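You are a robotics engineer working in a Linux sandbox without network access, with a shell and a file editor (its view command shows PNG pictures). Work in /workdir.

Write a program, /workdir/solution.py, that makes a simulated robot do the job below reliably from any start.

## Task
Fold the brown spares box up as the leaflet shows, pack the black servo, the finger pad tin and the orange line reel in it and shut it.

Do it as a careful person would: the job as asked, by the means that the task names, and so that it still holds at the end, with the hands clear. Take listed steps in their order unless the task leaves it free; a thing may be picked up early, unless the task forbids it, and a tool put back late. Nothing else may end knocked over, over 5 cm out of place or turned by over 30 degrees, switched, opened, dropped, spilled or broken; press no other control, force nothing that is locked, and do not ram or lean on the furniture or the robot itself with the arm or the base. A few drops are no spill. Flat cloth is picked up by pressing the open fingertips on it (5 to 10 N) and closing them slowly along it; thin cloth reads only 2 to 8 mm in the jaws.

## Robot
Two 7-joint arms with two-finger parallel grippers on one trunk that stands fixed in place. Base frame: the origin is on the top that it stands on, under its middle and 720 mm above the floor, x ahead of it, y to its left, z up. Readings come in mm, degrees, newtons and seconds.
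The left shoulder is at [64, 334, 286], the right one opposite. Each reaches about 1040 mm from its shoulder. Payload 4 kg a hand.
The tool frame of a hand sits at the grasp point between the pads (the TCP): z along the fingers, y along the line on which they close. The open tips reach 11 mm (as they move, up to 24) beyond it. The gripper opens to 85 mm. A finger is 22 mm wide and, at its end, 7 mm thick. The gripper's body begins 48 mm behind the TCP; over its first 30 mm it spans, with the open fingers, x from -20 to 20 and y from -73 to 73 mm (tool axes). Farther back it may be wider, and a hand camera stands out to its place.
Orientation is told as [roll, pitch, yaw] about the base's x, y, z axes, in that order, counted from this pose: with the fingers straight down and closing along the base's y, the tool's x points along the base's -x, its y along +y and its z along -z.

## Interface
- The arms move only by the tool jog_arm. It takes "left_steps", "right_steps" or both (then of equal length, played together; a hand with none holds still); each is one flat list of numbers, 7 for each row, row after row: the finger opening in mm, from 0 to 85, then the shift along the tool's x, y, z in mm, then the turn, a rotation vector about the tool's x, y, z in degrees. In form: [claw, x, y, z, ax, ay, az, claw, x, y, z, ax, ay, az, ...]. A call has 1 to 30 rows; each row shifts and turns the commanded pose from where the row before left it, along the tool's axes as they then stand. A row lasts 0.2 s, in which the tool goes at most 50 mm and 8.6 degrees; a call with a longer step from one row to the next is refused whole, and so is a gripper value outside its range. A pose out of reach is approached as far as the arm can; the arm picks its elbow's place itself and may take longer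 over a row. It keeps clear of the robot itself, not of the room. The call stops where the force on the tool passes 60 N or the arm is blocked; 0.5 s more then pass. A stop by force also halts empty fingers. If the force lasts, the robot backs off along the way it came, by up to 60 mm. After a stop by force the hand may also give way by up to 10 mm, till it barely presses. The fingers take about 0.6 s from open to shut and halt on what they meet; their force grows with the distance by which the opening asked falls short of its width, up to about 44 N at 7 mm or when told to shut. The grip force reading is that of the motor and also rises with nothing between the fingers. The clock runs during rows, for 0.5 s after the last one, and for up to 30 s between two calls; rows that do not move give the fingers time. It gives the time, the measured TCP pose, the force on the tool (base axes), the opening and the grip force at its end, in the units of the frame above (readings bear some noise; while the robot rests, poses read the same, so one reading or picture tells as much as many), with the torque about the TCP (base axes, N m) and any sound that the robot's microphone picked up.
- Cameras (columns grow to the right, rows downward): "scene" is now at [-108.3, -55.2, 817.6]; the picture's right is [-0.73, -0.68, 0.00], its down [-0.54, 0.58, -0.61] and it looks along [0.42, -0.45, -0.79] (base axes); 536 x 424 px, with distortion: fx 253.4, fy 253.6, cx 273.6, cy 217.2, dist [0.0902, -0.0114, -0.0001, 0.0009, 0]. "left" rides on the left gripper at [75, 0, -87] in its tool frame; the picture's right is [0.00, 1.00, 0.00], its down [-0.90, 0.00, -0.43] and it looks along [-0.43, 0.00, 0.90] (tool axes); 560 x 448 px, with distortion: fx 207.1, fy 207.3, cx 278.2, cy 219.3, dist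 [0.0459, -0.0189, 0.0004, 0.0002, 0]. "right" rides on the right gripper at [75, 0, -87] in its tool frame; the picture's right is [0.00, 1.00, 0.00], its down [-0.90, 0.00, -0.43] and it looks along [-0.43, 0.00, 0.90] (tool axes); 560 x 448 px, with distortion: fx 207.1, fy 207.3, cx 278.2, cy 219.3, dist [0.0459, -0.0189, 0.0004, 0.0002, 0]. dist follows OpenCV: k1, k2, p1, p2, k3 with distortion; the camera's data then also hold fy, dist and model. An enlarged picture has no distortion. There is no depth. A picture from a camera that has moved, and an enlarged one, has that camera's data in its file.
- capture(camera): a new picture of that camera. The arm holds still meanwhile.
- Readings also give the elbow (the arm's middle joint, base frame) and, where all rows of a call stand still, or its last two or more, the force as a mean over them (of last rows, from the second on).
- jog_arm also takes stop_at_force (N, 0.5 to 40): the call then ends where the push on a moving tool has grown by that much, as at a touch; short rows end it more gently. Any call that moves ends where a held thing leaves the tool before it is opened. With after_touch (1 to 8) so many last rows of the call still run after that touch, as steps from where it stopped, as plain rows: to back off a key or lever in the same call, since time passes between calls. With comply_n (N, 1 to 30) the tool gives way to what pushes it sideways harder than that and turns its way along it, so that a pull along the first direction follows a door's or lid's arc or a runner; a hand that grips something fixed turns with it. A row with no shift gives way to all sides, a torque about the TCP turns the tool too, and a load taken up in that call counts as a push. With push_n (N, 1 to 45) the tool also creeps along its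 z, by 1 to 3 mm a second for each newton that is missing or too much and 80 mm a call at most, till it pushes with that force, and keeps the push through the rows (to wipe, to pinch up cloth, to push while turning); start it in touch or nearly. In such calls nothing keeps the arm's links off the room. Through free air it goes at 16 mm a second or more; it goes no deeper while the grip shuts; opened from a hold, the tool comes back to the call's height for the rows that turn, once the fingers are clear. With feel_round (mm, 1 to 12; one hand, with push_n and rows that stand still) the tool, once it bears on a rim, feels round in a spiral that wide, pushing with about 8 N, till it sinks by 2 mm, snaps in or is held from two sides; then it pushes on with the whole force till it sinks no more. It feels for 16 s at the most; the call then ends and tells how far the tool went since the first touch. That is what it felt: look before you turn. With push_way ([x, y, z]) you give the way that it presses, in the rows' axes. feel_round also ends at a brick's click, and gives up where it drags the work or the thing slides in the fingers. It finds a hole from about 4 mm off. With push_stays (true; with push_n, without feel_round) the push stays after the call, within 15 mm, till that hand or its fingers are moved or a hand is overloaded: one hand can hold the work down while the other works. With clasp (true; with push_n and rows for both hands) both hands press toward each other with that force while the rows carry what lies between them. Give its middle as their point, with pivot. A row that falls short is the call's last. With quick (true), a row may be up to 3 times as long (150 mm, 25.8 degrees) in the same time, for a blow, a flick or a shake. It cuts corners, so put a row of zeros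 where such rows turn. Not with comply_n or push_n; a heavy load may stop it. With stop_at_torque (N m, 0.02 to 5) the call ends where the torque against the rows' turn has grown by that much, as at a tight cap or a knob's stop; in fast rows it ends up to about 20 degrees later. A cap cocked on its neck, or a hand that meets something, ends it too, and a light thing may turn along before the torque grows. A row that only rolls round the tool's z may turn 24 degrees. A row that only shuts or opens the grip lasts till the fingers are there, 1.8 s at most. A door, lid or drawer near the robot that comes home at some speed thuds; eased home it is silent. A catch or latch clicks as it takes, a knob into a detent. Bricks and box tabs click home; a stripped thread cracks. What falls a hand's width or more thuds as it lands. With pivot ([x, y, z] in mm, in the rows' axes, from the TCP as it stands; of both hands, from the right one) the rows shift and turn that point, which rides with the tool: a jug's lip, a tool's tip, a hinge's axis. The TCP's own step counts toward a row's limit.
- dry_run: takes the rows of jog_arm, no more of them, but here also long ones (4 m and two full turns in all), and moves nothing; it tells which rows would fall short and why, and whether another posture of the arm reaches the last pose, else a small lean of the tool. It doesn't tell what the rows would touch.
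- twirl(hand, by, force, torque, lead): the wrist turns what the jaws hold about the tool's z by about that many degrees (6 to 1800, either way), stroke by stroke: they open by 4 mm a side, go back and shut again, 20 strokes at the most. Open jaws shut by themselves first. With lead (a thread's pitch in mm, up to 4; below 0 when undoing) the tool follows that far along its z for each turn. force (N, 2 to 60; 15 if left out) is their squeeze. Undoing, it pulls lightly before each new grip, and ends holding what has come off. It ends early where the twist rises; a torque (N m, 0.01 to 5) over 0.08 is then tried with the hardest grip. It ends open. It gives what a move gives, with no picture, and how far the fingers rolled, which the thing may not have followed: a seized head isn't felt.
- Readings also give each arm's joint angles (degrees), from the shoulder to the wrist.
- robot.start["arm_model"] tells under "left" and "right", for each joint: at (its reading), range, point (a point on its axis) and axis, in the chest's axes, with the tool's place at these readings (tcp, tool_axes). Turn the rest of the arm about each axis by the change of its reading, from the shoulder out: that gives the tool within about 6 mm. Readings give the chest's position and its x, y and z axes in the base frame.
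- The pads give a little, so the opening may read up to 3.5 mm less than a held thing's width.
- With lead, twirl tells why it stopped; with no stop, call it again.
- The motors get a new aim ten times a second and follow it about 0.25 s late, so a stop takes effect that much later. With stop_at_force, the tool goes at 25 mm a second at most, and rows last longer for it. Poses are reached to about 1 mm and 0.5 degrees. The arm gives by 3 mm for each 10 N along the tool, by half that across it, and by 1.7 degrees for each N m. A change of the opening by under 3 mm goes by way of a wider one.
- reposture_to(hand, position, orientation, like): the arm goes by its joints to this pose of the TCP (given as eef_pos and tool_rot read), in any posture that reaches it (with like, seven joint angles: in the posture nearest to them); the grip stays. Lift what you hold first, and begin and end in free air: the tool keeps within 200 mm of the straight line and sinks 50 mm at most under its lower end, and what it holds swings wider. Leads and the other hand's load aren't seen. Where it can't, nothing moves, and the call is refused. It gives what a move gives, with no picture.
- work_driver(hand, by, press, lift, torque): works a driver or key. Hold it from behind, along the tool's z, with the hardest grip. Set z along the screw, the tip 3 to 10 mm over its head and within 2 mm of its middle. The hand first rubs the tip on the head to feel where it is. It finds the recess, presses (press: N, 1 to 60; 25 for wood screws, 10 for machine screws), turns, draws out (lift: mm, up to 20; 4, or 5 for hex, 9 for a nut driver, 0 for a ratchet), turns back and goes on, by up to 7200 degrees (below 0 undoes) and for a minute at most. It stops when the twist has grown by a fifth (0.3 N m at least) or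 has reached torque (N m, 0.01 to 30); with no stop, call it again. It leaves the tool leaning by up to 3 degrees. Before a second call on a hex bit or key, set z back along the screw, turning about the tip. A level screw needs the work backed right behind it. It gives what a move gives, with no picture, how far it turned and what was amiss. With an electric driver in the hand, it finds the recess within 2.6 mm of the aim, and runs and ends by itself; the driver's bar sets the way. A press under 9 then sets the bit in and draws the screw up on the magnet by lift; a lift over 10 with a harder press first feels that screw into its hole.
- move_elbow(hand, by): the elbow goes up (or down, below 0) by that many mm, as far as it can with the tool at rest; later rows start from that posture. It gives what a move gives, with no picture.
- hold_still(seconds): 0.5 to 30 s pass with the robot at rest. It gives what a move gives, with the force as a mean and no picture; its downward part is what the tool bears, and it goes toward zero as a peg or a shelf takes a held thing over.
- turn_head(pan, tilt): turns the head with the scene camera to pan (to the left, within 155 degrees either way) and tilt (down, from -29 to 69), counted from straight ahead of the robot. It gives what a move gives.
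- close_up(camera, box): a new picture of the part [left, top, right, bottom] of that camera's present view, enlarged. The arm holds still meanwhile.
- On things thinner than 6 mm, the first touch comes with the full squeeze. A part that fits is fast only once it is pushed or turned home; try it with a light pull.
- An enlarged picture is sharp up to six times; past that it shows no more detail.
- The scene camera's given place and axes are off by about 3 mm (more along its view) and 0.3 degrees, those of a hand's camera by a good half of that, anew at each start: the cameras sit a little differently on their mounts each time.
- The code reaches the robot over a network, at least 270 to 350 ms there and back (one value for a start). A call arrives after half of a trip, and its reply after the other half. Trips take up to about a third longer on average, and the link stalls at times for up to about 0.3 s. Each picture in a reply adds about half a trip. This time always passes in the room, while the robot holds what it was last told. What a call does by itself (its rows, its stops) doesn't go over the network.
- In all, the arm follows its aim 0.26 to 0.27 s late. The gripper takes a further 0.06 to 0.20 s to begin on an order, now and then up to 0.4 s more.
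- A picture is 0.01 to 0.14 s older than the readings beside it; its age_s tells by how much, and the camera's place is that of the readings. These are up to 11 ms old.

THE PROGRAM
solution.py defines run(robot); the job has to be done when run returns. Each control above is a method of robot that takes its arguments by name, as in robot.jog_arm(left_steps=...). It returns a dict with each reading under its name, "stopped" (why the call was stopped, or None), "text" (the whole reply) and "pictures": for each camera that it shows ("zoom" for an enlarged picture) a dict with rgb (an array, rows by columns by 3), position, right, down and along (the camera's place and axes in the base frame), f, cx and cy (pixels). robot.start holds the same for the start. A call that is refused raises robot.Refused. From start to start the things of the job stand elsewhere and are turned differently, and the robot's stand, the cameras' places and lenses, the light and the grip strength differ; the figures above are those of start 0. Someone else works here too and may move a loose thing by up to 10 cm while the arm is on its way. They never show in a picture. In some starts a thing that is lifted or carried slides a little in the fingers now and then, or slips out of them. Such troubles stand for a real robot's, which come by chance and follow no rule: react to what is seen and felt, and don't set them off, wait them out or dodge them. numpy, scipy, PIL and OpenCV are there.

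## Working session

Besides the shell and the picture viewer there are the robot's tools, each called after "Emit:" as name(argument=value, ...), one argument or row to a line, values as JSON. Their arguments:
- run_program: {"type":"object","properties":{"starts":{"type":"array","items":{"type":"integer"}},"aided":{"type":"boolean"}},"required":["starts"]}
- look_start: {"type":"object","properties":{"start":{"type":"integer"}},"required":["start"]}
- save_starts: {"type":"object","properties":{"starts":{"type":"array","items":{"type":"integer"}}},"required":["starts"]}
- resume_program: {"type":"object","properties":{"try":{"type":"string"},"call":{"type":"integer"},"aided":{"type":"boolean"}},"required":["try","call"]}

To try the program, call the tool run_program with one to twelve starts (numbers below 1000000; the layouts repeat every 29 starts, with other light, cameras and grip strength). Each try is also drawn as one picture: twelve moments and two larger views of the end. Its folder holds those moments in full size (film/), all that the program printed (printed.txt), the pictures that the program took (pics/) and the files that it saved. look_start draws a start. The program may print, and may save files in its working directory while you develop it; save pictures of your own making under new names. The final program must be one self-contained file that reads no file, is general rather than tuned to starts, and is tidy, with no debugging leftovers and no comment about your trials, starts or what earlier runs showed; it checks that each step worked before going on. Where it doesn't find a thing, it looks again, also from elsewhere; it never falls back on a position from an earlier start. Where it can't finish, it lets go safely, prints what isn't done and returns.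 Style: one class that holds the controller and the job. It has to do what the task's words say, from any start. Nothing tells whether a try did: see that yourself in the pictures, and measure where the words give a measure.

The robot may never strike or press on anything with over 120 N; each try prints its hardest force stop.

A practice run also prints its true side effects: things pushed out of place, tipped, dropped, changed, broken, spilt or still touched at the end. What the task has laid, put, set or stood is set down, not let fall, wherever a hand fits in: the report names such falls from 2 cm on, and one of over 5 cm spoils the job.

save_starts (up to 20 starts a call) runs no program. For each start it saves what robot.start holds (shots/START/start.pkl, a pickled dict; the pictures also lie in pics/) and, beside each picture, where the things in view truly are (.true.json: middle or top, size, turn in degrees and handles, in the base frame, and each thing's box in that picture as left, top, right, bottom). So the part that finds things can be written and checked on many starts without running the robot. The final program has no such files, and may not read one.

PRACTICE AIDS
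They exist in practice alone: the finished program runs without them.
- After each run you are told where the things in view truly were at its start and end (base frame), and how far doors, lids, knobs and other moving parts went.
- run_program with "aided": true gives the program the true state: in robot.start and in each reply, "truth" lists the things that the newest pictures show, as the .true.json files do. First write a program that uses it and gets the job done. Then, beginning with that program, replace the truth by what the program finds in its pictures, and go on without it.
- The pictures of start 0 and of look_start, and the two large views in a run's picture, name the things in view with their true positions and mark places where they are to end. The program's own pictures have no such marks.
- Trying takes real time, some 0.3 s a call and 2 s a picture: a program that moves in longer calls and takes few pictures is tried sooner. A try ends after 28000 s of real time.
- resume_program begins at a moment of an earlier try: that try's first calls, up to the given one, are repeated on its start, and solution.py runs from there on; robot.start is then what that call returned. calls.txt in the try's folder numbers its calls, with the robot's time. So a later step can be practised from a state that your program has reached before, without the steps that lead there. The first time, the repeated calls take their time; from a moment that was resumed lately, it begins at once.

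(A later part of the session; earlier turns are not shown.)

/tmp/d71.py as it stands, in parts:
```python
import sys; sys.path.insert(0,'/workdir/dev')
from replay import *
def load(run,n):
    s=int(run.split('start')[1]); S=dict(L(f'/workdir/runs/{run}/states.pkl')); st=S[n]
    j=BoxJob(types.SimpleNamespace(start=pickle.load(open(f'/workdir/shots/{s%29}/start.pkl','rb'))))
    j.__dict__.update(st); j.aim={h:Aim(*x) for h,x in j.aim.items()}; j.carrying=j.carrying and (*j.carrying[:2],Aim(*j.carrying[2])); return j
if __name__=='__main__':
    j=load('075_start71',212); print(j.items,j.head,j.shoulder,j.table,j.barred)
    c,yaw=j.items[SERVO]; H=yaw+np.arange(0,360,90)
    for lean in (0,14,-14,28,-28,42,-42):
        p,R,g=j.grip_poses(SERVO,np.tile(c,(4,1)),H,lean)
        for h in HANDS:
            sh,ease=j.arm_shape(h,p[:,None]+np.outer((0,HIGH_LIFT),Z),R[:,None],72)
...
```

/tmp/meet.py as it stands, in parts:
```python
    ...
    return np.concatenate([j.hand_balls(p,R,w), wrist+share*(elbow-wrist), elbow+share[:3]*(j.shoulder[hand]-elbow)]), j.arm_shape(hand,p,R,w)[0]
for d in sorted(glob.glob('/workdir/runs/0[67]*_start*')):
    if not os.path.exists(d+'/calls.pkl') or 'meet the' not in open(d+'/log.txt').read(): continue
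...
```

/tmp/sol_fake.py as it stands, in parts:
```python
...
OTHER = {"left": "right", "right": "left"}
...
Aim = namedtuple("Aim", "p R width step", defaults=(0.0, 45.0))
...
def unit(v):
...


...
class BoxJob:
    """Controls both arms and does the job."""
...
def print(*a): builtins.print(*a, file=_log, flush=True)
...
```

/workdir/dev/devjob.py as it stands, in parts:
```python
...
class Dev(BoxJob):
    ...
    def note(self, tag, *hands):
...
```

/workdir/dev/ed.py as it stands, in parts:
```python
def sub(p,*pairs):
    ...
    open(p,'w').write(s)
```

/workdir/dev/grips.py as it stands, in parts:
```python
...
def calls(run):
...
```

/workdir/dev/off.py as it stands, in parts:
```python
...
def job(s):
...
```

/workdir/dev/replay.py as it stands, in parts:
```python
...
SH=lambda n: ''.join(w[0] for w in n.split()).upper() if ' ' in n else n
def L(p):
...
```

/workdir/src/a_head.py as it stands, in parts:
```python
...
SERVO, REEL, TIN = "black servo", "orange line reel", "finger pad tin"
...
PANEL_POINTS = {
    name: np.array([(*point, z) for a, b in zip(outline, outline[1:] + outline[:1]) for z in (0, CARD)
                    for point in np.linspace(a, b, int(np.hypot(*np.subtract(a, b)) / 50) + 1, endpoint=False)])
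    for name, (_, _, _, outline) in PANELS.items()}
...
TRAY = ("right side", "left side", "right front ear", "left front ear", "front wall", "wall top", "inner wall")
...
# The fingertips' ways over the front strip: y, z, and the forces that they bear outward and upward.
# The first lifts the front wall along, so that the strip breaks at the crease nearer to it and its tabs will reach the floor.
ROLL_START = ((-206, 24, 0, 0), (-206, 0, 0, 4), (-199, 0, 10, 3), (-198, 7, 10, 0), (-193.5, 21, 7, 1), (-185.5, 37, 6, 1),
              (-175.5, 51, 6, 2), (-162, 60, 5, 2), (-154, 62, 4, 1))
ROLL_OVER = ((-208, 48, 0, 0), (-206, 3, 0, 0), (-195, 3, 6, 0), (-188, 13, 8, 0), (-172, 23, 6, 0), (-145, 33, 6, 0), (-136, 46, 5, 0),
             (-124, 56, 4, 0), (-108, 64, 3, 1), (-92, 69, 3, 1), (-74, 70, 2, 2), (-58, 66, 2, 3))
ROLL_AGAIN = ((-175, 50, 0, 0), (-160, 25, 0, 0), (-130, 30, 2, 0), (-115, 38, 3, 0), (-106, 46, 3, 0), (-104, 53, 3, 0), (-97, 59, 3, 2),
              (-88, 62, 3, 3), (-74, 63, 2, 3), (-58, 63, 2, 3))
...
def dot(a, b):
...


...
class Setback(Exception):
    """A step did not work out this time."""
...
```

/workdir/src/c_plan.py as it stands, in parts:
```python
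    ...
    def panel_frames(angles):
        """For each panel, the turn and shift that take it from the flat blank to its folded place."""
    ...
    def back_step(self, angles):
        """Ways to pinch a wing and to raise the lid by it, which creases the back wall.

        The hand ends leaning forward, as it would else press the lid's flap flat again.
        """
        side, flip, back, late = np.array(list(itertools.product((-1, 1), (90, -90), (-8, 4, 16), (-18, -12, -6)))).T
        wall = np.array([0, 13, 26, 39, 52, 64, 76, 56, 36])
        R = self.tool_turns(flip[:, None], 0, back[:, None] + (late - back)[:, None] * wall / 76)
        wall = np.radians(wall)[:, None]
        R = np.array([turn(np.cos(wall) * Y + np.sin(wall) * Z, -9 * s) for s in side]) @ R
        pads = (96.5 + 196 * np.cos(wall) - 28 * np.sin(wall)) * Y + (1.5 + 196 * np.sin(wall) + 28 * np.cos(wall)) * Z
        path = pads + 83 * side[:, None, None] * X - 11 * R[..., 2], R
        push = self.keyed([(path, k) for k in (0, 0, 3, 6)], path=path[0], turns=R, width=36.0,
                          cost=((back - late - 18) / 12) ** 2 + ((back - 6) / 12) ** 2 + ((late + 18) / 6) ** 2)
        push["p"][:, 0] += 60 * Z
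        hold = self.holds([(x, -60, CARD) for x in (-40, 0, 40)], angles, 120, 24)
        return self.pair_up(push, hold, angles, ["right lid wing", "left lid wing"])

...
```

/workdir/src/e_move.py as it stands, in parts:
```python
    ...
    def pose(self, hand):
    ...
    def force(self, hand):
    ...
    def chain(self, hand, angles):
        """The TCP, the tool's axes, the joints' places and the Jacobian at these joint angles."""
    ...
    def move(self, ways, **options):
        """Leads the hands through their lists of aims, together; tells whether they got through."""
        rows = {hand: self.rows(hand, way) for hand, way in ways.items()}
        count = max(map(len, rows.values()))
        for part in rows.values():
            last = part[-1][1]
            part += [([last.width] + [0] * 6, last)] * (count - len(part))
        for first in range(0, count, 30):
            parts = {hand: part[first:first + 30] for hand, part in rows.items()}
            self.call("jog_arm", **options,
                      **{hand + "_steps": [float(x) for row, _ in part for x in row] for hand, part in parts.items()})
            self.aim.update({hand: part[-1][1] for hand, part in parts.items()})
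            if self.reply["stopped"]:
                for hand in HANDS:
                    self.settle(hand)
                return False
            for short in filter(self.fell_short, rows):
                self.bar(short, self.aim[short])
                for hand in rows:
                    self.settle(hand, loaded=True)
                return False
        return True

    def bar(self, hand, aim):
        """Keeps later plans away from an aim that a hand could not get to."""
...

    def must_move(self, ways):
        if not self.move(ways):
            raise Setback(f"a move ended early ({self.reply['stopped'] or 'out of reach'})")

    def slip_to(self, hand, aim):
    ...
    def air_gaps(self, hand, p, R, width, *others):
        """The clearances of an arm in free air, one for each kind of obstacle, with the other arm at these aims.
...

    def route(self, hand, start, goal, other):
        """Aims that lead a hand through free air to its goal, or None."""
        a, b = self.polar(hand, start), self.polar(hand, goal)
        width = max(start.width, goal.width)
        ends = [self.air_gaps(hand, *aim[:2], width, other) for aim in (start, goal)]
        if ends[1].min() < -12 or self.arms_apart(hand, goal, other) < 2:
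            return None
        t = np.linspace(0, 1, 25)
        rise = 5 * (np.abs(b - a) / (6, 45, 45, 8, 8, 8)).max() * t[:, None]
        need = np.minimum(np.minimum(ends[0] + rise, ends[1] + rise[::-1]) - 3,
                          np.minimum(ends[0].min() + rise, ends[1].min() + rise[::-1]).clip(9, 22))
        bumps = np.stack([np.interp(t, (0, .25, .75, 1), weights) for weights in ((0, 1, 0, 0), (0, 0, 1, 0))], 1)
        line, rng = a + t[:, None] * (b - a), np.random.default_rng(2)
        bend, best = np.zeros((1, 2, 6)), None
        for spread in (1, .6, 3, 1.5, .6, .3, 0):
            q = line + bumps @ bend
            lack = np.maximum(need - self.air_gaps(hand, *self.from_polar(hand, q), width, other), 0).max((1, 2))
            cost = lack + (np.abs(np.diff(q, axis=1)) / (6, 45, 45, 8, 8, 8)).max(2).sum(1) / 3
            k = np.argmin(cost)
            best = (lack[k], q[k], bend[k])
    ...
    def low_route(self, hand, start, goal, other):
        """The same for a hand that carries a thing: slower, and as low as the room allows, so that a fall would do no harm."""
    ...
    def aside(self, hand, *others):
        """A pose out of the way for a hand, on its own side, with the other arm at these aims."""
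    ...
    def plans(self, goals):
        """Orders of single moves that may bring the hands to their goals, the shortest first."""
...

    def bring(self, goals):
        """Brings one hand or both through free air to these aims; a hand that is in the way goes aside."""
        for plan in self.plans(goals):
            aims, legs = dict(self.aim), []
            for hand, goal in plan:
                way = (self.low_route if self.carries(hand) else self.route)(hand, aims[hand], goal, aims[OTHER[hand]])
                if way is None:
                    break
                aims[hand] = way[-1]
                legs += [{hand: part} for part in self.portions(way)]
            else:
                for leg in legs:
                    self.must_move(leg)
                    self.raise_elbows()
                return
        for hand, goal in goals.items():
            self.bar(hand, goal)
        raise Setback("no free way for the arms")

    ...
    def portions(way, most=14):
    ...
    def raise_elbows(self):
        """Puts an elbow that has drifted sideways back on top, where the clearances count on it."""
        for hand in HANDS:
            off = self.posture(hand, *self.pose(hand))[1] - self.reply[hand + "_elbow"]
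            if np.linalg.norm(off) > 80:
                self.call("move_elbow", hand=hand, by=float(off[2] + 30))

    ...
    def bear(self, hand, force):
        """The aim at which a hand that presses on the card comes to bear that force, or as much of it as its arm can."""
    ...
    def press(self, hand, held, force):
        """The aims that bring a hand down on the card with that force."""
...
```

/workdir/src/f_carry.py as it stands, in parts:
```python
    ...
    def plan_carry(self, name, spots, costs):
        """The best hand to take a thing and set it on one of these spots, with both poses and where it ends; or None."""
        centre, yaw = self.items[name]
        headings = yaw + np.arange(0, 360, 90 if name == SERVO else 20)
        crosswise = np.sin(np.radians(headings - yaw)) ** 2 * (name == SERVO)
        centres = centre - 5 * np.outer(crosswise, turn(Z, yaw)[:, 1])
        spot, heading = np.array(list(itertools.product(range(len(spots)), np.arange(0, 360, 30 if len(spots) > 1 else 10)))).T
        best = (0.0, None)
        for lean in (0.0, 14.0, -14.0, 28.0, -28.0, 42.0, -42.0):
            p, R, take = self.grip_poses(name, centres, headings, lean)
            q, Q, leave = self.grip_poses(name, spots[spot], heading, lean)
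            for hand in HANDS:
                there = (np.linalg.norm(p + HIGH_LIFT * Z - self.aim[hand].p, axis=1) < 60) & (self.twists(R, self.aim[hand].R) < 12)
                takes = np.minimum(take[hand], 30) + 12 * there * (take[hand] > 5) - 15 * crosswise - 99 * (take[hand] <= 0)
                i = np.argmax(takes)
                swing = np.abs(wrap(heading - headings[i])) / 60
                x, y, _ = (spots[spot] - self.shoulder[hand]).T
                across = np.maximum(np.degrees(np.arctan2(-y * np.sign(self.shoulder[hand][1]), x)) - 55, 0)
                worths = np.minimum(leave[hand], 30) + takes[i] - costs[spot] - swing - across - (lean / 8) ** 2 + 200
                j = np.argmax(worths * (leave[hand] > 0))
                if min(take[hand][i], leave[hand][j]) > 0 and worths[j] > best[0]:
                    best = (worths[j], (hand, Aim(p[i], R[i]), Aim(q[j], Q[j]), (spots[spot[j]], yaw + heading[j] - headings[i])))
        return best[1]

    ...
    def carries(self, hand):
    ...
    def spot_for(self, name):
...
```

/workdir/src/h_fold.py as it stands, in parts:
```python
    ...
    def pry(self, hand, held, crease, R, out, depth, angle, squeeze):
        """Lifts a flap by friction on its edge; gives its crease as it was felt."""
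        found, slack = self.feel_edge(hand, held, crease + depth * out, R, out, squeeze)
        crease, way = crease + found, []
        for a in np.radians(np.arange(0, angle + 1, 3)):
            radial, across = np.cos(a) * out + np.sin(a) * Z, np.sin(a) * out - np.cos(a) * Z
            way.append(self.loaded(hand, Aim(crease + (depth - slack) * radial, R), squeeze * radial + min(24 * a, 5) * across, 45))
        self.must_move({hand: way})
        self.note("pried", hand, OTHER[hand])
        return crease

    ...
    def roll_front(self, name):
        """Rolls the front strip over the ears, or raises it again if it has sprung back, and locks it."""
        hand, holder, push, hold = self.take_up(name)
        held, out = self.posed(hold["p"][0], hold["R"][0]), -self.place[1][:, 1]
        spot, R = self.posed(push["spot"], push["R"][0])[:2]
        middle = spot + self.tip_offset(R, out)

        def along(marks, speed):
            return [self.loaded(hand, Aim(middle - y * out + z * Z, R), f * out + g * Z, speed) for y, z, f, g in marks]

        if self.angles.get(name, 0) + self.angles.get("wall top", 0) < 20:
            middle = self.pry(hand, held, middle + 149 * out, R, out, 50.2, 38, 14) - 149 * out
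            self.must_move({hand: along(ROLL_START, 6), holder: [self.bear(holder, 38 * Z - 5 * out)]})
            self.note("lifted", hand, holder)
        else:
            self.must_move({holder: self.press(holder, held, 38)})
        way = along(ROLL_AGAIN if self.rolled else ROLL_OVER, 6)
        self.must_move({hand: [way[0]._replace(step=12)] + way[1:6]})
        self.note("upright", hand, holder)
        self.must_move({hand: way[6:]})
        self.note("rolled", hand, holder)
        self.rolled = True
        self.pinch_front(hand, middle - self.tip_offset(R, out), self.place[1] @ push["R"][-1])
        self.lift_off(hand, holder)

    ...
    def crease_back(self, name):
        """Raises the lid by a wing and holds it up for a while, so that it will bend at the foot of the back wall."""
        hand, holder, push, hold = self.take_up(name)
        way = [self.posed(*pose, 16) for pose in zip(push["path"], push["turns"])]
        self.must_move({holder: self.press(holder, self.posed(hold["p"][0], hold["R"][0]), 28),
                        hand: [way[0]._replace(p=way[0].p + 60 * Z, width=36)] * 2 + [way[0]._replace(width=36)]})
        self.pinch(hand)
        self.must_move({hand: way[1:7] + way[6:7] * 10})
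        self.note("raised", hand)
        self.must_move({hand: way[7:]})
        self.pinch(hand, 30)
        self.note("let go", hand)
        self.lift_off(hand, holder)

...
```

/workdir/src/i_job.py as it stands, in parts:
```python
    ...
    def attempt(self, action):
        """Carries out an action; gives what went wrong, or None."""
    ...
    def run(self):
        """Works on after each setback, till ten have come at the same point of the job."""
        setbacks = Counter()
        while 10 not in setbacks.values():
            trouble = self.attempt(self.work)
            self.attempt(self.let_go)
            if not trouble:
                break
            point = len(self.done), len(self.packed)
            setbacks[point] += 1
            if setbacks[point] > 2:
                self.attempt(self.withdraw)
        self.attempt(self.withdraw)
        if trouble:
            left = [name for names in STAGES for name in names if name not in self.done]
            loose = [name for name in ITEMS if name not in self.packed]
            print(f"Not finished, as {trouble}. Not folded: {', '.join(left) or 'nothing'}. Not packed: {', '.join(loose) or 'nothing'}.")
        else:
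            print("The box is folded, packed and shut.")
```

```bash
cd /workdir; sed -i "s#runs/0\[67\]\*_start\*#runs/075_start*#" /tmp/meet.py; python /tmp/meet.py; python - <<'E'
import sys; sys.path.insert(0,'/tmp')
from d71 import *
j=job(9); m=j.arm_model['left']; print(np.round(m['at'],0)); print(np.array(m['point']).round(0)); print(np.round(m['axis'],2)); print(m['tcp'])
p,R,pts,J=j.chain('left',[0,0,0,0,0,0,0]); print(pts.round(1),p)
for st,goals in L('/workdir/runs/075_start67/brings.pkl'):
    j.__dict__.update(st); j.aim={h:Aim(*x) for h,x in j.aim.items()}; G={h:Aim(*g) for h,g in goals.items()}
    print('barred',len(j.barred),{SH(k):round(v) for k,v in j.angles.items() if k in('back wall','lid','lid flap')})
    for h in G: print(h,G[h].p,j.air_gaps(h,G[h].p,G[h].R,G[h].width,G[OTHER[h]]).round(),'now',j.air_gaps(h,j.aim[h].p,j.aim[h].R,j.aim[h].width,j.aim[OTHER[h]]).round())
E
```

```text
075_start60 311.4 right the other arm; short by 8.0 mm and 0.0 degrees) | real gap 45 (L23 R16) model 47 elbow off 10.0 3.0 F 1.0 1.0
075_start60 312.5 right the other arm; short by 10.0 mm and 0.0 degrees) | real gap 45 (L23 R16) model 47 elbow off 10.0 3.0 F 1.0 1.0
075_start67 394.1 right the other arm; short by 3.0 mm and 7.0 degrees) | real gap 20 (L16 R22) model 47 elbow off 96.0 70.0 F 0.0 1.0
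075_start67 424.3 right the other arm; short by 3.0 mm and 8.0 degrees) | real gap 21 (L16 R22) model 37 elbow off 85.0 40.0 F 1.0 1.0
075_start67 471.3 left  the other arm; short by 9.0 mm and 2.0 degrees) | real gap -3 (L16 R22) model 8 elbow off 244.0 28.0 F 0.0 1.0
075_start67 503.3 left  the other arm; short by 32.0 mm and 1.0 degrees) | real gap 17 (L16 R23) model 41 elbow off 66.0 98.0 F 1.0 0.0
075_start67 911.8 left  the other arm; short by 14.0 mm and 1.0 degrees) | real gap 13 (L16 R19) model 67 elbow off 290.0 92.0 F 6.0 25.0
075_start78 492.2 right the other arm; short by 18.0 mm and 0.0 degrees) | real gap 24 (L19 R17) model 28 elbow off 68.0 155.0 F 38.0 0.0
075_start78 757.7 left  the other arm; short by 11.0 mm and 0.0 degrees) | real gap -2 (L16 R22) model 12 elbow off 115.0 58.0 F 1.0 1.0
[ 38.  18.  -7.  90.   2.  72. 135.]
[[  60.  330. -128.]
 [  63.  334.    0.]
 [ 120.  299.  200.]
 [ 168.  254.  400.]
 [ 303.  109.  336.]
 [ 374.   38.  304.]
 [ 374.   38.  136.]]
[[ 0.   0.  -1. ]
 [ 0.6  0.8  0. ]
 [ 0.2 -0.2  0.9]
 [ 0.7  0.7 -0. ]
 [ 0.7 -0.7 -0.3]
 [ 0.7  0.7  0. ]
 [ 0.   0.  -1. ]]
[374.3, 37.9, -5.9]
[[  59.9  330.   157.4]
 [  59.9  335.4  285.7]
 [  59.9  341.8  496.1]
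 [  59.9  335.4  706.5]
 [  59.9  329.   915. ]
 [  59.9  328.8 1020.9]
 [  59.9  328.6 1188.4]] [  60.   328.6 1330.4]
barred 7 {'LF': 58, 'BW': 24, 'lid': 5}
left [186.3 125.7 100.3] [-40. 190. 112.  99. 291.  48. -13. 173.] now [ 63.  53. 203.  99. 159.  94.  74. 279.]
right [ 267.4 -224.    89.1] [-40. 204. 139.  91. 136.  37.  27. 173.] now [ 15. 127. 203.  99. 140.  54.  34. 279.]
barred 9 {'LF': 58, 'BW': 24, 'lid': 5}
left [318.4 193.8 100.3] [-40.  99. 181.  99. 260.  48. -13. 188.] now [ 63.  53. 203.  99. 159.  94.  37. 167.]
right [ 241.5 -169.5   88.6] [-40. 187. 139.  92. 136.  36.  25. 188.] now [ 91.  63. 232.  99. 156.  53.  33. 167.]
barred 11 {'LF': 58, 'BW': 24, 'lid': 5}
left [360.2 404.   99.9] [-40.  72. 191.  99. 224.  48. -20. 262.] now [ 63.  61. 203.  99. 159.  94.  -8.  62.]
right [231.   51.2  88.6] [-40. 141. 113.  92. 165.  36.  25. 262.] now [102. 206.  91.  99. 186.  50.  31.  62.]
```

```bash
cd /workdir; cat > /tmp/meet2.py <<'E'
import sys; sys.path.insert(0,'/workdir/dev')
from replay import *
import re
def skel(j,hand,r):
    j.reply=r; p,R=j.pose(hand); _,_,pts,_=j.chain(hand,r[hand+'_joint angles'])
    P=[pts[0]*(1,1,0),pts[1],pts[3],pts[5],p-140*R[:,2],p]
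    return np.concatenate([np.linspace(a,b,21) for a,b in zip(P,P[1:])]),pts
N='foot upper fore wrist hand'.split(); seen=set()
for d in sorted(glob.glob('/workdir/runs/0[67]*_start*')):
    if not os.path.exists(d+'/calls.pkl') or 'meet the other' not in open(d+'/log.txt').read(): continue
    s=int(d.split('start')[1]); j=job(s%29); last=-9
    for k,(name,a,b,r) in enumerate(L(d+'/calls.pkl')):
        m=[(key[:5],v) for key,v in r.items() if key!='text' and 'meet the other' in str(v)]
        if not m or r['time']-last<25: continue
        last=r['time']
        (A,pa),(B,pb)=skel(j,'left',r),skel(j,'right',r)
        g=np.linalg.norm(A[:,None]-B[None],axis=-1); i,q=np.unravel_index(g.argmin(),g.shape)
        v=unit(B[q]-A[i]); ax=lambda h,k: unit(j.chain(h,r[h+'_joint angles'])[3][3:,k])
        print(d[14:],round(r['time']),m[0][0],'dist %.0f'%g.min(),N[i//21],round(i%21/20,2),N[q//21],round(q%21/20,2),'| along L j2,j4,j6',[round(float(v@ax('left',k)),1) for k in(1,3,5)],'R',[round(float(-v@ax('right',k)),1) for k in(1,3,5)])
E
python /tmp/meet2.py
```

```text
063_start25 845 left  dist 102 fore 1.0 fore 0.35 | along L j2,j4,j6 [-0.4, 0.3, 0.4] R [0.9, 0.9, 0.8]
065_start13 53 left  dist 129 wrist 0.7 upper 0.15 | along L j2,j4,j6 [0.1, 0.1, 0.1] R [1.0, 0.9, 0.8]
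065_start13 248 left  dist 138 fore 0.9 upper 0.35 | along L j2,j4,j6 [-1.0, -1.0, -1.0] R [-0.7, 0.1, 0.1]
067_start12 131 left  dist 118 hand 0.2 fore 1.0 | along L j2,j4,j6 [-0.1, 0.1, 0.1] R [0.9, 0.7, 0.6]
069_start54 304 right dist 130 upper 0.15 wrist 0.15 | along L j2,j4,j6 [-1.0, -1.0, -1.0] R [-0.6, -0.7, -0.9]
073_start1 736 left  dist 95 fore 1.0 fore 0.6 | along L j2,j4,j6 [-0.2, -0.2, 0.3] R [0.7, 0.8, 0.6]
073_start13 89 left  dist 123 wrist 0.3 upper 0.2 | along L j2,j4,j6 [0.5, 0.4, 0.4] R [1.0, 0.8, 0.7]
073_start14 55 left  dist 158 wrist 0.95 fore 0.2 | along L j2,j4,j6 [-0.4, -0.7, -0.7] R [1.0, 1.0, 1.0]
073_start3 257 right dist 124 upper 0.3 fore 1.0 | along L j2,j4,j6 [-1.0, -0.8, -0.7] R [0.5, 0.5, 0.5]
073_start3 331 right dist 93 fore 1.0 upper 0.35 | along L j2,j4,j6 [-0.7, -0.9, -0.8] R [0.4, -0.3, -0.3]
073_start54 172 left  dist 111 fore 1.0 upper 0.05 | along L j2,j4,j6 [-1.0, 0.0, -0.4] R [0.9, 0.6, 0.5]
074_start7 897 left  dist 101 fore 1.0 upper 0.45 | along L j2,j4,j6 [-0.9, -0.9, -0.8] R [0.4, 0.8, 0.9]
074_start8 236 right dist 121 fore 0.25 fore 0.9 | along L j2,j4,j6 [-0.8, -0.9, -0.6] R [-0.8, -0.9, -0.3]
074_start8 282 right dist 112 fore 0.35 fore 1.0 | along L j2,j4,j6 [-0.7, -0.8, -0.6] R [-0.7, -0.9, -0.3]
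075_start60 311 right dist 137 foot 0.35 hand 0.95 | along L j2,j4,j6 [-1.0, -0.9, -0.9] R [0.9, 0.9, 0.9]
075_start67 394 right dist 114 fore 1.0 upper 0.4 | along L j2,j4,j6 [-0.8, -0.6, -0.2] R [-0.8, 1.0, 0.9]
075_start67 424 right dist 114 fore 1.0 upper 0.4 | along L j2,j4,j6 [-0.8, -0.6, -0.2] R [-0.8, 0.9, 0.9]
075_start67 471 left  dist 95 fore 1.0 upper 0.45 | along L j2,j4,j6 [-0.8, -0.5, 0.2] R [-0.7, 0.8, 0.8]
075_start67 503 left  dist 113 fore 1.0 upper 0.3 | along L j2,j4,j6 [-0.5, -0.3, 0.3] R [-0.9, 1.0, 0.9]
075_start67 912 left  dist 108 fore 1.0 fore 0.3 | along L j2,j4,j6 [-1.0, -0.1, -0.0] R [-0.7, 0.9, 1.0]
075_start78 492 right dist 118 fore 0.35 fore 0.85 | along L j2,j4,j6 [-0.8, -0.8, -0.7] R [-0.8, -1.0, -0.6]
075_start78 758 left  dist 98 fore 1.0 upper 0.45 | along L j2,j4,j6 [-0.9, -1.0, -0.6] R [0.1, 0.5, 0.7]
```

```bash
cd /workdir; grep -n "rolled" src/*.py | cut -c1-140; grep -n "air_gaps(\|raise_elbows\|\.route(\|low_route" src/*.py dev/devjob.py | cut -c1-170; sed -n 1,345p src/d_see.py | sed -n 60,345p
```

```text
src/b_init.py:21:        self.rolled = self.bumped = False
src/h_fold.py:152:        way = along(ROLL_AGAIN if self.rolled else ROLL_OVER, 6)
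src/h_fold.py:156:        self.note("rolled", hand, holder)
src/h_fold.py:157:        self.rolled = True
src/d_see.py:325:            gain *= self.air_gaps(hand, p, R, self.aim[hand].width, self.aim[OTHER[hand]]).min(-1) > 15
src/e_move.py:125:    def air_gaps(self, hand, p, R, width, *others):
src/e_move.py:146:        ends = [self.air_gaps(hand, *aim[:2], width, other) for aim in (start, goal)]
src/e_move.py:158:            lack = np.maximum(need - self.air_gaps(hand, *self.from_polar(hand, q), width, other), 0).max((1, 2))
src/e_move.py:175:    def low_route(self, hand, start, goal, other):
src/e_move.py:179:        way = self.route(hand, start, goal, other)
src/e_move.py:185:        gaps = np.delete(self.air_gaps(hand, p[:, None] - drops[..., None] * Z, R[:, None], 0.0, other), 5, -1)
src/e_move.py:201:        gap = self.air_gaps(hand, p, R, self.aim[hand].width, *others).min(-1)
src/e_move.py:226:                way = (self.low_route if self.carries(hand) else self.route)(hand, aims[hand], goal, aims[OTHER[hand]])
src/e_move.py:234:                    self.raise_elbows()
src/e_move.py:245:    def raise_elbows(self):
src/h_fold.py:269:        gaps = [self.air_gaps(hand, aim.p + rises, aim.R, aim.width)[:, :5].min(1) for hand, aim in self.aim.items()]
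src/i_job.py:15:            self.raise_elbows()
dev/devjob.py:118:    def raise_elbows(self):
dev/devjob.py:119:        if not self.fake: BoxJob.raise_elbows(self)
        views = [self.view(self.call("capture", camera=camera)["pictures"][camera]) for camera in cameras]
        for hand in set(cameras) & set(HANDS):
            self.trim(hand)
        return [self.crop(view) for view in views] if self.leaflet else views

    def crop(self, view):
        """Leaves out of a view what lies beyond the table's walls, and the leaflet."""
        grid = self.table_grid(0.0, 20.0)
        top = self.silhouette(view, [grid[self.table_gaps(grid).min(-1) > 5]])
        leaflet = np.concatenate(self.leaflet_shape(vec(*self.leaflet[0][:2], heading_of(self.leaflet[1]))))
        middle = leaflet.mean(0)
        free = top > self.silhouette(view, [leaflet + 22 * unit(leaflet - middle)])
        return {key: value * free if np.shape(value) == free.shape else value for key, value in view.items()}

    @staticmethod
    def project(view, points):
        """Pixel columns, rows and depths of base frame points."""
        u, v, depth = np.moveaxis((points - view["eye"]) @ view["matrix"].T, -1, 0)
        return u / np.maximum(depth, 1), v / np.maximum(depth, 1), depth

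    def sample(self, view, image, points):
        """Values of an image of this view at base frame points; zero outside it."""
        u, v, depth = self.project(view, points)
        rows, columns = image.shape
        inside = (depth > 1) & (u > 0) & (v > 0) & (u < columns - 1) & (v < rows - 1)
        return image[np.clip(v + .5, 0, rows - 1).astype(int), np.clip(u + .5, 0, columns - 1).astype(int)] * inside

    def silhouette(self, view, bodies):
        """The mask of what these convex bodies, each a set of points, cover in a view."""
        mask = np.zeros(view["seen"].shape, np.uint8)
        u, v, depth = self.project(view, np.concatenate(bodies))
        pixels, first = (16 * np.c_[u, v]).astype(np.int32), 0
        for body in bodies:
            part = slice(first, first + len(body))
            ahead, first = pixels[part][depth[part] > 10], part.stop
            if len(ahead) > 2:
                cv2.fillConvexPoly(mask, cv2.convexHull(ahead), 1, shift=4)
        return mask

    def fit(self, views, scores, shape, start, strides, finest, doubt=lambda q: 0):
        """Finds the x, y, turn and further angles at which a shape covers most of what the scores favour.

        Gives them with that sum, and with the share of the covered scores that agree.
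        """
        scores = [score.astype(np.float32) for score in scores]
        moves = [m for m in itertools.product((-1, 0, 1), repeat=3) if any(m)]
        moves = np.pad(sorted(moves, key=np.count_nonzero), ((0, 0), (0, len(start) - 3)))
        moves = np.r_[moves, np.eye(len(start))[3:], -np.eye(len(start))[3:]] * strides

        def covered(q, images):
            bodies = shape(q)
            masks = [self.silhouette(view, bodies) for view in views]
            return sum(cv2.mean(image, mask)[0] * cv2.countNonZero(mask) for image, mask in zip(images, masks))

        q, best, scale = start, covered(start, scores) - doubt(start), 1.0
        while scale >= finest:
            before = best
            for move in moves * scale:
                while True:
                    worth = covered(q + move, scores) - doubt(q + move)
                    if worth <= best + .5:
                        break
                    q, best = q + move, worth
            scale = scale if best > before + 5 / scale ** .5 else scale / 2
        return q, best, covered(q, scores) / max(covered(q, [np.abs(score) for score in scores]), 1)

    def table_grid(self, height, spacing=8.0):
        return np.stack(np.broadcast_arrays(np.arange(-500, 1250, spacing)[:, None], np.arange(-1150, 1150, spacing), height), -1)

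    def find_table(self, views):
        """The table top as four edges (outward normal, offset), the long one at the robot last."""
        grid = self.table_grid(0.0)
        top = np.any([self.sample(view, view["table"], grid) for view in views], 0)
        top = cv2.morphologyEx(top.astype(np.uint8), cv2.MORPH_OPEN, np.ones((5, 5), np.uint8))
        count, labels, stats, _ = cv2.connectedComponentsWithStats(top)
        points = grid[np.isin(labels, [i for i in range(1, count) if stats[i, 4] > 400])][:, :2]
        if len(points) < 2000:
            raise Setback("the table top was not seen")
        angles = np.radians(np.arange(0, 90, .5))[:, None] + np.arange(4) * np.pi / 2
        normals = np.stack([np.cos(angles), np.sin(angles)], -1)
        offsets = np.percentile(normals @ points[::3].T, 99.7, axis=-1) + 4
        best = np.argmin((offsets[:, 0] + offsets[:, 2]) * (offsets[:, 1] + offsets[:, 3]))
        edges = np.c_[normals[best], offsets[best]]
        front = np.argmin(edges[:, 2] + 3 * (edges[:, 2] + np.roll(edges[:, 2], 2)))
        self.table = np.roll(edges, 3 - front, 0)

    def densest(self, views, images, height, size, spacing=8.0, near=(0 * Z, np.inf)):
        """The spot over the table, within a circle, around which these images of the views hold most, and their share there."""
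        grid = self.table_grid(height, spacing)
        found = [self.sample(view, image.astype(np.float32), grid) for view, image in zip(views, images)]
        found = np.max(found, 0).clip(0) + np.min(found, 0).clip(None, 0)
        free = (self.table_gaps(grid).min(-1) > 0) & (self.trunk_gap(grid * (1, 1, 0)) > 0)
        found, free = (cv2.GaussianBlur(np.float32(image), (0, 0), size / spacing / 3) for image in (found * free, free))
        found = found / np.maximum(free, .4) * (np.linalg.norm((grid - near[0])[..., :2], axis=-1) < near[1])
        return grid.reshape(-1, 3)[np.argmax(found)] * (1, 1, 0), found.max()

    @staticmethod
    def placed(bodies, q):
        """Bodies shifted and turned to a place given as x, y and turn."""
        c, s = np.cos(np.radians(q[2])), np.sin(np.radians(q[2]))
        return [body @ ((c, s, 0), (-s, c, 0), (0, 0, 1)) + (q[0], q[1], 0) for body in bodies]

    def leaflet_shape(self, q):
        half, foot, lean, top = LEAFLET
        faces = [np.array([(x, side * foot * (1 - t) + lean * t, top * t) for x in np.linspace(-half, half, 6) for t in (0, .5, 1)])
                 for side in (-1, 1)]
        return self.placed(faces, q)

    def find_leaflet(self, views):
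        """Finds the leaflet anywhere, or sees whether it has been pushed off its known place."""
        scores = [view["white"] * 1.0 - view["green"] for view in views]
        if self.leaflet:
            q = known = vec(*self.leaflet[0][:2], heading_of(self.leaflet[1]))
        else:
            spot, known = self.densest(views, [view["white"] for view in views], 130.0, 250)[0], None
            fits = [self.fit(views, scores, self.leaflet_shape, vec(*spot[:2], yaw), (48, 48, 12), .25) for yaw in range(0, 360, 45)]
            q = max(fits, key=lambda f: f[1])[0]
        q, _, agreed = self.fit(views, scores, self.leaflet_shape, q, (12, 12, 3), .1,
                                lambda q: 0 if known is None else 3 * self.travel(known, q))
        if agreed > .7:
            self.leaflet = vec(*q[:2], 0), turn(Z, q[2])
        elif known is None:
            raise Setback("the leaflet was not seen")

    def box_shape(self, q, angles):
        """The panels as sets of points, with the middle of the blank at a slide place."""
        key = tuple(angles.items())
        if key != self.shaped[0]:
            frames = self.panel_frames(angles)
            self.shaped = key, [PANEL_POINTS[name] @ R.T + t - 85 * Y for name, (R, t) in frames.items()]
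        return self.placed(self.shaped[1], q)

    def fit_box(self, views, start, angles, stride, finest):
        """Fits the box's place and, in fine strides, the panels that may sag; gives the sum, both and the agreeing share.

        Patches of the card's colour that lie apart from the box do not count against it.
        """
        locked = TRAY if "front wall" in self.done else ()
        loose = [name for name in angles if name not in locked and stride < 10]
        scores, begun = [view["card"] for view in views], vec(*start, *(angles[name] for name in loose))

        def bent(q):
            return {**angles, **dict(zip(loose, q[3:]))}

        q, worth, _ = self.fit(views, scores, lambda q: self.box_shape(q, bent(q)), begun,
                               stride * vec(1, 1, .25, *[1.5] * len(loose)), finest / stride,
                               lambda q: 2 * np.square(q - begun)[3:].sum())
        shape = self.box_shape(q, bent(q))
        wrong = card = 0
        for view, score in zip(views, scores):
            mask, patches = self.silhouette(view, shape), cv2.connectedComponents(np.uint8(score > 0))[1]
            score = score * np.isin(patches, np.unique(patches * mask))
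            wrong, card = wrong + np.clip(score * (1 - 2.0 * mask), 0, 1).sum(), card + score.clip(0).sum()
        return worth, q[:3], bent(q), 1 - wrong / max(card, 1)

    def search_box(self, views, *known):
        """The rough slide place of the box, near the known ones or anywhere on the table."""
        spot = self.densest(views, [view["card"] > .5 for view in views], 0.0, 400)[0]
        yaws = known[0][2] + vec(-45, 0, 45) if known else range(0, 360, 45)
        starts = [*known, *(vec(*spot[:2], yaw) for yaw in yaws)]
        fits = [self.fit_box(views, q, angles, 48, 6) for q in starts for angles in self.guesses]
        return max(fits, key=lambda f: f[0])[1]

    def find_box(self, cameras, earlier=()):
        """Looks at the box, finds its place, and puts first the guess at its panels' angles that fits best; gives the views.

        Where the outline does not agree with the pictures, the head looks too and the search goes wider.
        """
        views, q = [*earlier, *self.look(*cameras)], self.as_slide(self.place)
        for least in (.975, .94, .88):
            if least == .94:
                q = self.fit_box(views, q, self.guesses[0], 24, 3)[1]
            if least == .88:
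                self.face(self.place[0])
                views += self.look("scene")
                q = self.search_box(views, q)
            fits = [self.fit_box(views, q, angles, 4, .5) for angles in self.guesses]
            best = int(np.argmax([fit[0] + 250 * (k == 0) for k, fit in enumerate(fits)]))
            _, q, angles, agreed = fits[best]
            if agreed > least:
                self.relocate(q)
                self.angles = angles
                self.guesses.insert(0, self.guesses.pop(best))
                return views
        raise Setback("the box was not seen")

    def relocate(self, q):
        """Takes a slide place as the place of the box; what lies in it has gone with it."""
        origin, axes = self.from_slide(q)
        for name in filter(self.is_inside, self.items):
            (centre, yaw), turned = self.items[name], axes @ self.place[1].T
            self.items[name] = origin + turned @ (centre - self.place[0]), yaw + heading_of(turned)
        self.place = origin, axes

    def face(self, point):
        """Turns the head toward a point on the table."""
        x, y, z = point - self.head
        self.call("turn_head", pan=float(np.clip(np.degrees(np.arctan2(y, x)), -120, 120)),
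                  tilt=float(np.clip(np.degrees(np.arctan2(-z, np.hypot(x, y))), 35, 62)))

    def item_shape(self, name, q, level):
        """A thing as convex bodies; of the tin only its top, as its side mirrors the table."""
        radius, height = ITEMS[name][1:]
        heights = (height,) if name == TIN else (0, height)
        if name == SERVO:
            outlines = [[(x, y) for x in (-a, a) for y in (b, c)] for a, b, c in SERVO_BLOCKS]
        else:
            outlines = [radius * CIRCLE]
        return self.placed([np.array([(x, y, level + z) for x, y in outline for z in heights]) for outline in outlines], q)

    def beside(self, view, name):
        """The mask of the other things in a view."""
        return self.silhouette(view, [Z[None]] + [body for other, (centre, yaw) in self.items.items() if other != name
                                                  for body in self.item_shape(other, vec(*centre[:2], yaw), centre[2])])

    def spot_item(self, name, views):
        """Finds a thing roughly, by its colour; one that has fallen may lie upside down. Tells whether it was seen."""
        for k, (colour, enough) in enumerate(ITEM_COLOURS[name][:1 + (name in self.fallen)]):
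            near = (self.place[0], 110) if name in self.packed else (self.fallen[name], 260) if k else (self.place[0], np.inf)
            marks = [view[colour] - 3.0 * (view["orange"] + view["purple"]) * (name == TIN) for view in views]
            if k:
                marks = [mark * (1 - self.beside(view, name)) - .6 * view["table"] for mark, view in zip(marks, views)]
            spot, share = self.densest(views, marks, ITEMS[name][2], 45, 4.0, near)
            if name in self.items:
                known, there = self.densest(views, marks, ITEMS[name][2], 45, 4.0, (self.items[name][0], 35))
                spot = known if there > max(enough, .6 * share) else spot
            if share > enough:
                self.items[name] = spot + CARD * self.on_card(spot) * Z, self.items.get(name, (None, 0.0))[1]
                return True
        return False

    def find_item(self, name, views):
        """Finds a thing in close views and fits its outline; tells whether it was seen."""
        if not self.spot_item(name, views):
            return False
        spot = self.items[name][0]
        grounds = [view["ground"] | view["green"] & (name == TIN) for view in views]
        scores = [(view["seen"] > ground + self.beside(view, name)) * 1.0 - ground for view, ground in zip(views, grounds)]

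        def off_label(q):
            label = self.placed([SERVO_LABEL + spot[2] * Z], q)
            return 5 * sum(np.count_nonzero(view["purple"] > self.silhouette(view, label)) for view in views if name == SERVO)

        fits = [self.fit(views, scores, lambda q: self.item_shape(name, q, spot[2]), vec(*spot[:2], yaw),
                         (4, 4, 12 * (name == SERVO)), .1, off_label) for yaw in (range(0, 360, 45) if name == SERVO else [0])]
        q, _, agreed = max(fits, key=lambda f: f[1])
        if agreed > .35 and np.linalg.norm(q[:2] - spot[:2]) < 28:
            self.items[name] = vec(*q[:2], spot[2]), q[2]
        return True

    def on_card(self, spot):
        x, y, _ = (spot - self.place[0]) @ self.place[1]
        return abs(x) < 92 and -97 < y < 329

    def lookout(self, views, visited):
        """The hand and a new pose from which to see most of the table that these views do not show well."""
        grid = self.table_grid(10.0, 40.0)
        grid = grid[(self.table_gaps(grid).min(-1) > 20) & (self.leaflet_gap(grid) > 0) & (self.trunk_gap(grid) > 20)]
        shown = [self.sample(view, view["seen"], grid) * np.interp(np.linalg.norm(grid - view["eye"], axis=1), (450, 700), (1, .85))
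                 for view in views]
        q = np.array(list(itertools.product(np.arange(-120, 121, 20), (300, 420, 540), (290, 400), [0], [0], [0])), float)
        best = []
        for hand in HANDS:
            p, R = self.from_polar(hand, q)
            gain = np.exp(-(np.linalg.norm((p[:, None] - grid)[..., :2], axis=-1) / 220) ** 2) @ (1 - np.max(shown, 0))
            gain *= self.air_gaps(hand, p, R, self.aim[hand].width, self.aim[OTHER[hand]]).min(-1) > 15
            for place in visited:
                gain *= np.clip(np.linalg.norm((p - place)[:, :2], axis=1) / 250, 0, 1) ** 2
            best.append((gain.max(), hand, Aim(p[np.argmax(gain)], R[np.argmax(gain)], self.aim[hand].width)))
        return max(best, key=lambda entry: entry[0])[1:]

    def seek_items(self, views):
        """Looks for the things whose places are not known, from ever other places."""
        visited = []
        while True:
            missing = [name for name in ITEMS if name not in self.items and not self.spot_item(name, views)]
            if not missing:
                return
            if len(visited) > 6:
                raise Setback(f"the {missing[0]} was not seen")
            hand, aim = self.lookout(views, visited)
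            visited.append(aim.p)
            self.bring({hand: aim})
            self.face(aim.p * (1, 1, 0))
            views = views + self.look(hand, "scene")
```

```bash
cd /workdir; python - <<'E'
import sys; sys.path.insert(0,'dev')
from ed import sub
s=open('src/e_move.py').read()
a=s.index('    def bring(self, goals):'); b=s.index('    @staticmethod\n    def portions')
s=s[:a]+'''    def legs(self, goals, wary):
        """The moves, one hand at a time, that bring the hands to their goals; or None."""
        for plan in self.plans(goals):
            aims, legs = dict(self.aim), []
            for hand, goal in plan:
                way = (self.low_route if self.carries(hand) else self.route)(hand, aims[hand], goal, aims[OTHER[hand]], wary)
                if way is None:
                    break
                aims[hand] = way[-1]
                legs += [{hand: part} for part in self.portions(way)]
            else:
                return legs

    def bring(self, goals):
        """Brings one hand or both through free air to these aims; a hand that is in the way goes aside.

        Where an arm falls short, the elbows are put right and a wider way is tried.
        """
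        known = len(self.barred)
        for wary in (25, 50):
            del self.barred[known:]
            legs = self.legs(goals, wary) or self.legs(goals, 0)
            if not legs:
                for hand, goal in goals.items():
                    self.bar(hand, goal)
                break
            for leg in legs:
                through = self.move(leg)
                self.check_stop()
                self.raise_elbows(60 if through else 25)
                if not through:
                    break
            else:
                return
        raise Setback("no free way for the arms")

'''+s[b:]
open('src/e_move.py','w').write(s)
sub('src/e_move.py', '''    def raise_elbows(self):
        """Puts an elbow that has drifted sideways back on top, where the clearances count on it."""''', '''    def raise_elbows(self, most):
        """Puts an elbow that has drifted farther than that back on top, where the clearances count on it."""''',
'np.linalg.norm(off) > 80', 'np.linalg.norm(off) > most',
'''    def must_move(self, ways):
        if not self.move(ways):
            raise Setback(f"a move ended early ({self.reply['stopped'] or 'out of reach'})")
''','''    def check_stop(self):
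        if self.reply["stopped"]:
            raise Setback(f"a move ended early ({self.reply['stopped']})")

    def must_move(self, ways):
        if not self.move(ways):
            self.check_stop()
            raise Setback("a hand did not reach its aim")
''','''                break
        if self.reply["stopped"]:
            raise Setback(f"a move ended early ({self.reply['stopped']})")
''','''                break
        self.check_stop()
''','''    def route(self, hand, start, goal, other):
        """Aims that lead a hand through free air to its goal, or None."""''','''    def route(self, hand, start, goal, other, wary):
        """Aims that lead a hand through free air to its goal, with that much more room to the other arm than to all else; or None."""''',
'''        need = np.minimum(np.minimum(ends[0] + rise, ends[1] + rise[::-1]) - 3,
                          np.minimum(ends[0].min() + rise, ends[1].min() + rise[::-1]).clip(9, 22))
''','''        enough = np.minimum(ends[0].min() + rise, ends[1].min() + rise[::-1]).clip(9, 22) + wary * np.eye(len(ends[0]))[-1]
        need = np.minimum(np.minimum(ends[0] + rise, ends[1] + rise[::-1]) - 3, enough)
''','def low_route(self, hand, start, goal, other):','def low_route(self, hand, start, goal, other, wary):',
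'way = self.route(hand, start, goal, other)','way = self.route(hand, start, goal, other, wary)')
sub('src/i_job.py','self.raise_elbows()','self.raise_elbows(60)',
'''                self.attempt(self.withdraw)
        self.attempt(self.withdraw)
''','''                self.attempt(self.withdraw)
            if setbacks[point] % 4 == 0:
                self.barred, self.scores = [], {}
        self.attempt(self.withdraw)
''')
sub('dev/devjob.py','''    def raise_elbows(self):
        if not self.fake: BoxJob.raise_elbows(self)''','''    def raise_elbows(self, most):
        if not self.fake: BoxJob.raise_elbows(self, most)''')
# back wall hover
sub('src/c_plan.py','push["p"][:, 0] += 60 * Z','push["p"][:, 0] += 130 * Z')
sub('src/h_fold.py','''hand: [way[0]._replace(p=way[0].p + 60 * Z, width=36)] * 2 + [way[0]._replace(width=36)]})''','''hand: [self.aim[hand]._replace(width=36)] * 2 + [way[0]._replace(width=36)]})''')
# front wall
sub('src/h_fold.py','''        """Lifts a flap by friction on its edge; gives its crease as it was felt."""''','''        """Lifts a flap by friction on its edge; gives its crease as it was felt."""''',
'np.radians(np.arange(0, angle + 1, 3))','np.radians(np.linspace(0, angle, 13))',
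'''        if self.angles.get(name, 0) + self.angles.get("wall top", 0) < 20:
            middle = self.pry(hand, held, middle + 149 * out, R, out, 50.2, 38, 14) - 149 * out
            self.must_move({hand: along(ROLL_START, 6), holder: [self.bear(holder, 38 * Z - 5 * out)]})
            self.note("lifted", hand, holder)
        else:
            self.must_move({holder: self.press(holder, held, 38)})
        way = along(ROLL_AGAIN if self.rolled else ROLL_OVER, 6)
        self.must_move({hand: [way[0]._replace(step=12)] + way[1:6]})
        self.note("upright", hand, holder)
        self.must_move({hand: way[6:]})
''','''        frames = self.panel_frames(self.angles)
        end = min((PANEL_POINTS[panel] @ frames[panel][0][1] + frames[panel][1][1]).min() for panel in TRAY[4:])
        if end < -192:
            for angle in (38, 44):
                middle = self.pry(hand, held, middle + 149 * out, R, out, 50.2, angle, 14) - 149 * out
                self.must_move({hand: along(ROLL_START, 6), holder: [self.bear(holder, 38 * Z - 5 * out)]})
                self.note("lifted", hand, holder)
                self.must_move({hand: along(ROLL_UNDER[:1], 12) + along(ROLL_UNDER[1:], 6)})
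                self.note(f"under {dot(self.pose(hand)[0] - middle, out):.1f}", hand, holder)
                if dot(self.pose(hand)[0] - middle, out) < 197 or dot(self.force(hand), out) < 7:
                    break
            else:
                raise Setback("the front strip was not lifted")
            way = along(ROLL_OVER, 6)
        else:
            self.must_move({holder: self.press(holder, held, 38)})
            way = along(ROLL_AGAIN if self.rolled and end > -165 else ROLL_UNDER + ROLL_OVER, 6)
        self.must_move({hand: way[:-6]})
        self.note("upright", hand, holder)
        self.must_move({hand: way[-6:]})
''')
sub('src/a_head.py','''# The first lifts the front wall along, so that the strip breaks at the crease nearer to it and its tabs will reach the floor.
''','''# The first lifts the front wall along, so that the strip breaks at the crease nearer to it and its tabs will reach the floor.
# The second passes under the strip's edge, unless that still lies flat.
''','''ROLL_OVER = ((-208, 48, 0, 0), (-206, 3, 0, 0), (-195, 3, 6, 0), (-188, 13, 8, 0), (-172, 23, 6, 0), (-145, 33, 6, 0), (-136, 46, 5, 0),
             (-124, 56, 4, 0), (-108, 64, 3, 1), (-92, 69, 3, 1), (-74, 70, 2, 2), (-58, 66, 2, 3))''','''ROLL_UNDER = ((-208, 48, 0, 0), (-206, 2, 0, 0), (-193, 2, 6, 0))
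ROLL_OVER = ((-188, 13, 8, 0), (-172, 23, 6, 0), (-145, 33, 6, 0), (-136, 46, 5, 0), (-124, 56, 4, 0), (-108, 64, 3, 1), (-92, 69, 3, 1),
             (-74, 70, 2, 2), (-58, 66, 2, 3))''')
# grips
sub('src/f_carry.py','''        headings = yaw + np.arange(0, 360, 90 if name == SERVO else 20)
        crosswise = np.sin(np.radians(headings - yaw)) ** 2 * (name == SERVO)
''','''        turns = np.add.outer((0, -20, 20), (0, 90, 180, 270)).ravel() if name == SERVO else np.arange(0, 360, 20)
        headings, askew = yaw + turns, (turns % 90 > 0) * (name == SERVO)
        crosswise = np.sin(np.radians(turns)) ** 2 * (name == SERVO)
''','''        for lean in (0.0, 14.0, -14.0, 28.0, -28.0, 42.0, -42.0):''','''        for lean in (0.0, 14.0, -14.0, 21.0, -21.0, 28.0, -28.0, 35.0, -35.0, 42.0, -42.0):''',
'''+ 12 * there * (take[hand] > 5) - 15 * crosswise - 99 * (take[hand] <= 0)''','''+ 12 * there * (take[hand] > 5) - 15 * crosswise - 45 * askew
                takes -= 150 * (take[hand] <= 0)''',
'''(lean / 8) ** 2 + 200''','''(lean / 8) ** 2 + 300''')
E
python - <<'E'
import sys; sys.path.insert(0,'/tmp')
from d71 import *
j=load('075_start71',212)
for a in ({},{'inner wall':10},{'inner wall':10,'wall top':4},{'front wall':5,'wall top':18,'inner wall':7},{'front wall':8,'wall top':20,'inner wall':8},{'front wall':8,'wall top':40,'inner wall':8},{'inner wall':39},{'wall top':25},{'front wall':19,'wall top':18,'inner wall':80}):
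    f=j.panel_frames(a); print(a, round(min((PANEL_POINTS[p]@f[p][0][1]+f[p][1][1]).min() for p in TRAY[4:]),1))
t=time.time(); r=j.plan_carry(SERVO,j.spot_for(SERVO)[None],np.zeros(1)); print(r and (r[0],r[1].p,r[1].R[:,2]),time.time()-t)
E
```

```text
{} -199.2
{'inner wall': 10} -198.7
{'inner wall': 10, 'wall top': 4} -198.2
{'front wall': 5, 'wall top': 18, 'inner wall': 7} -193.0
{'front wall': 8, 'wall top': 20, 'inner wall': 8} -189.9
{'front wall': 8, 'wall top': 40, 'inner wall': 8} -177.1
{'inner wall': 39} -189.7
{'wall top': 25} -194.8
{'front wall': 19, 'wall top': 18, 'inner wall': 80} -149.6
('right', array([  48. , -220.1,   28.5]), array([-0. , -0.6, -0.8])) 0.0767676830291748
```

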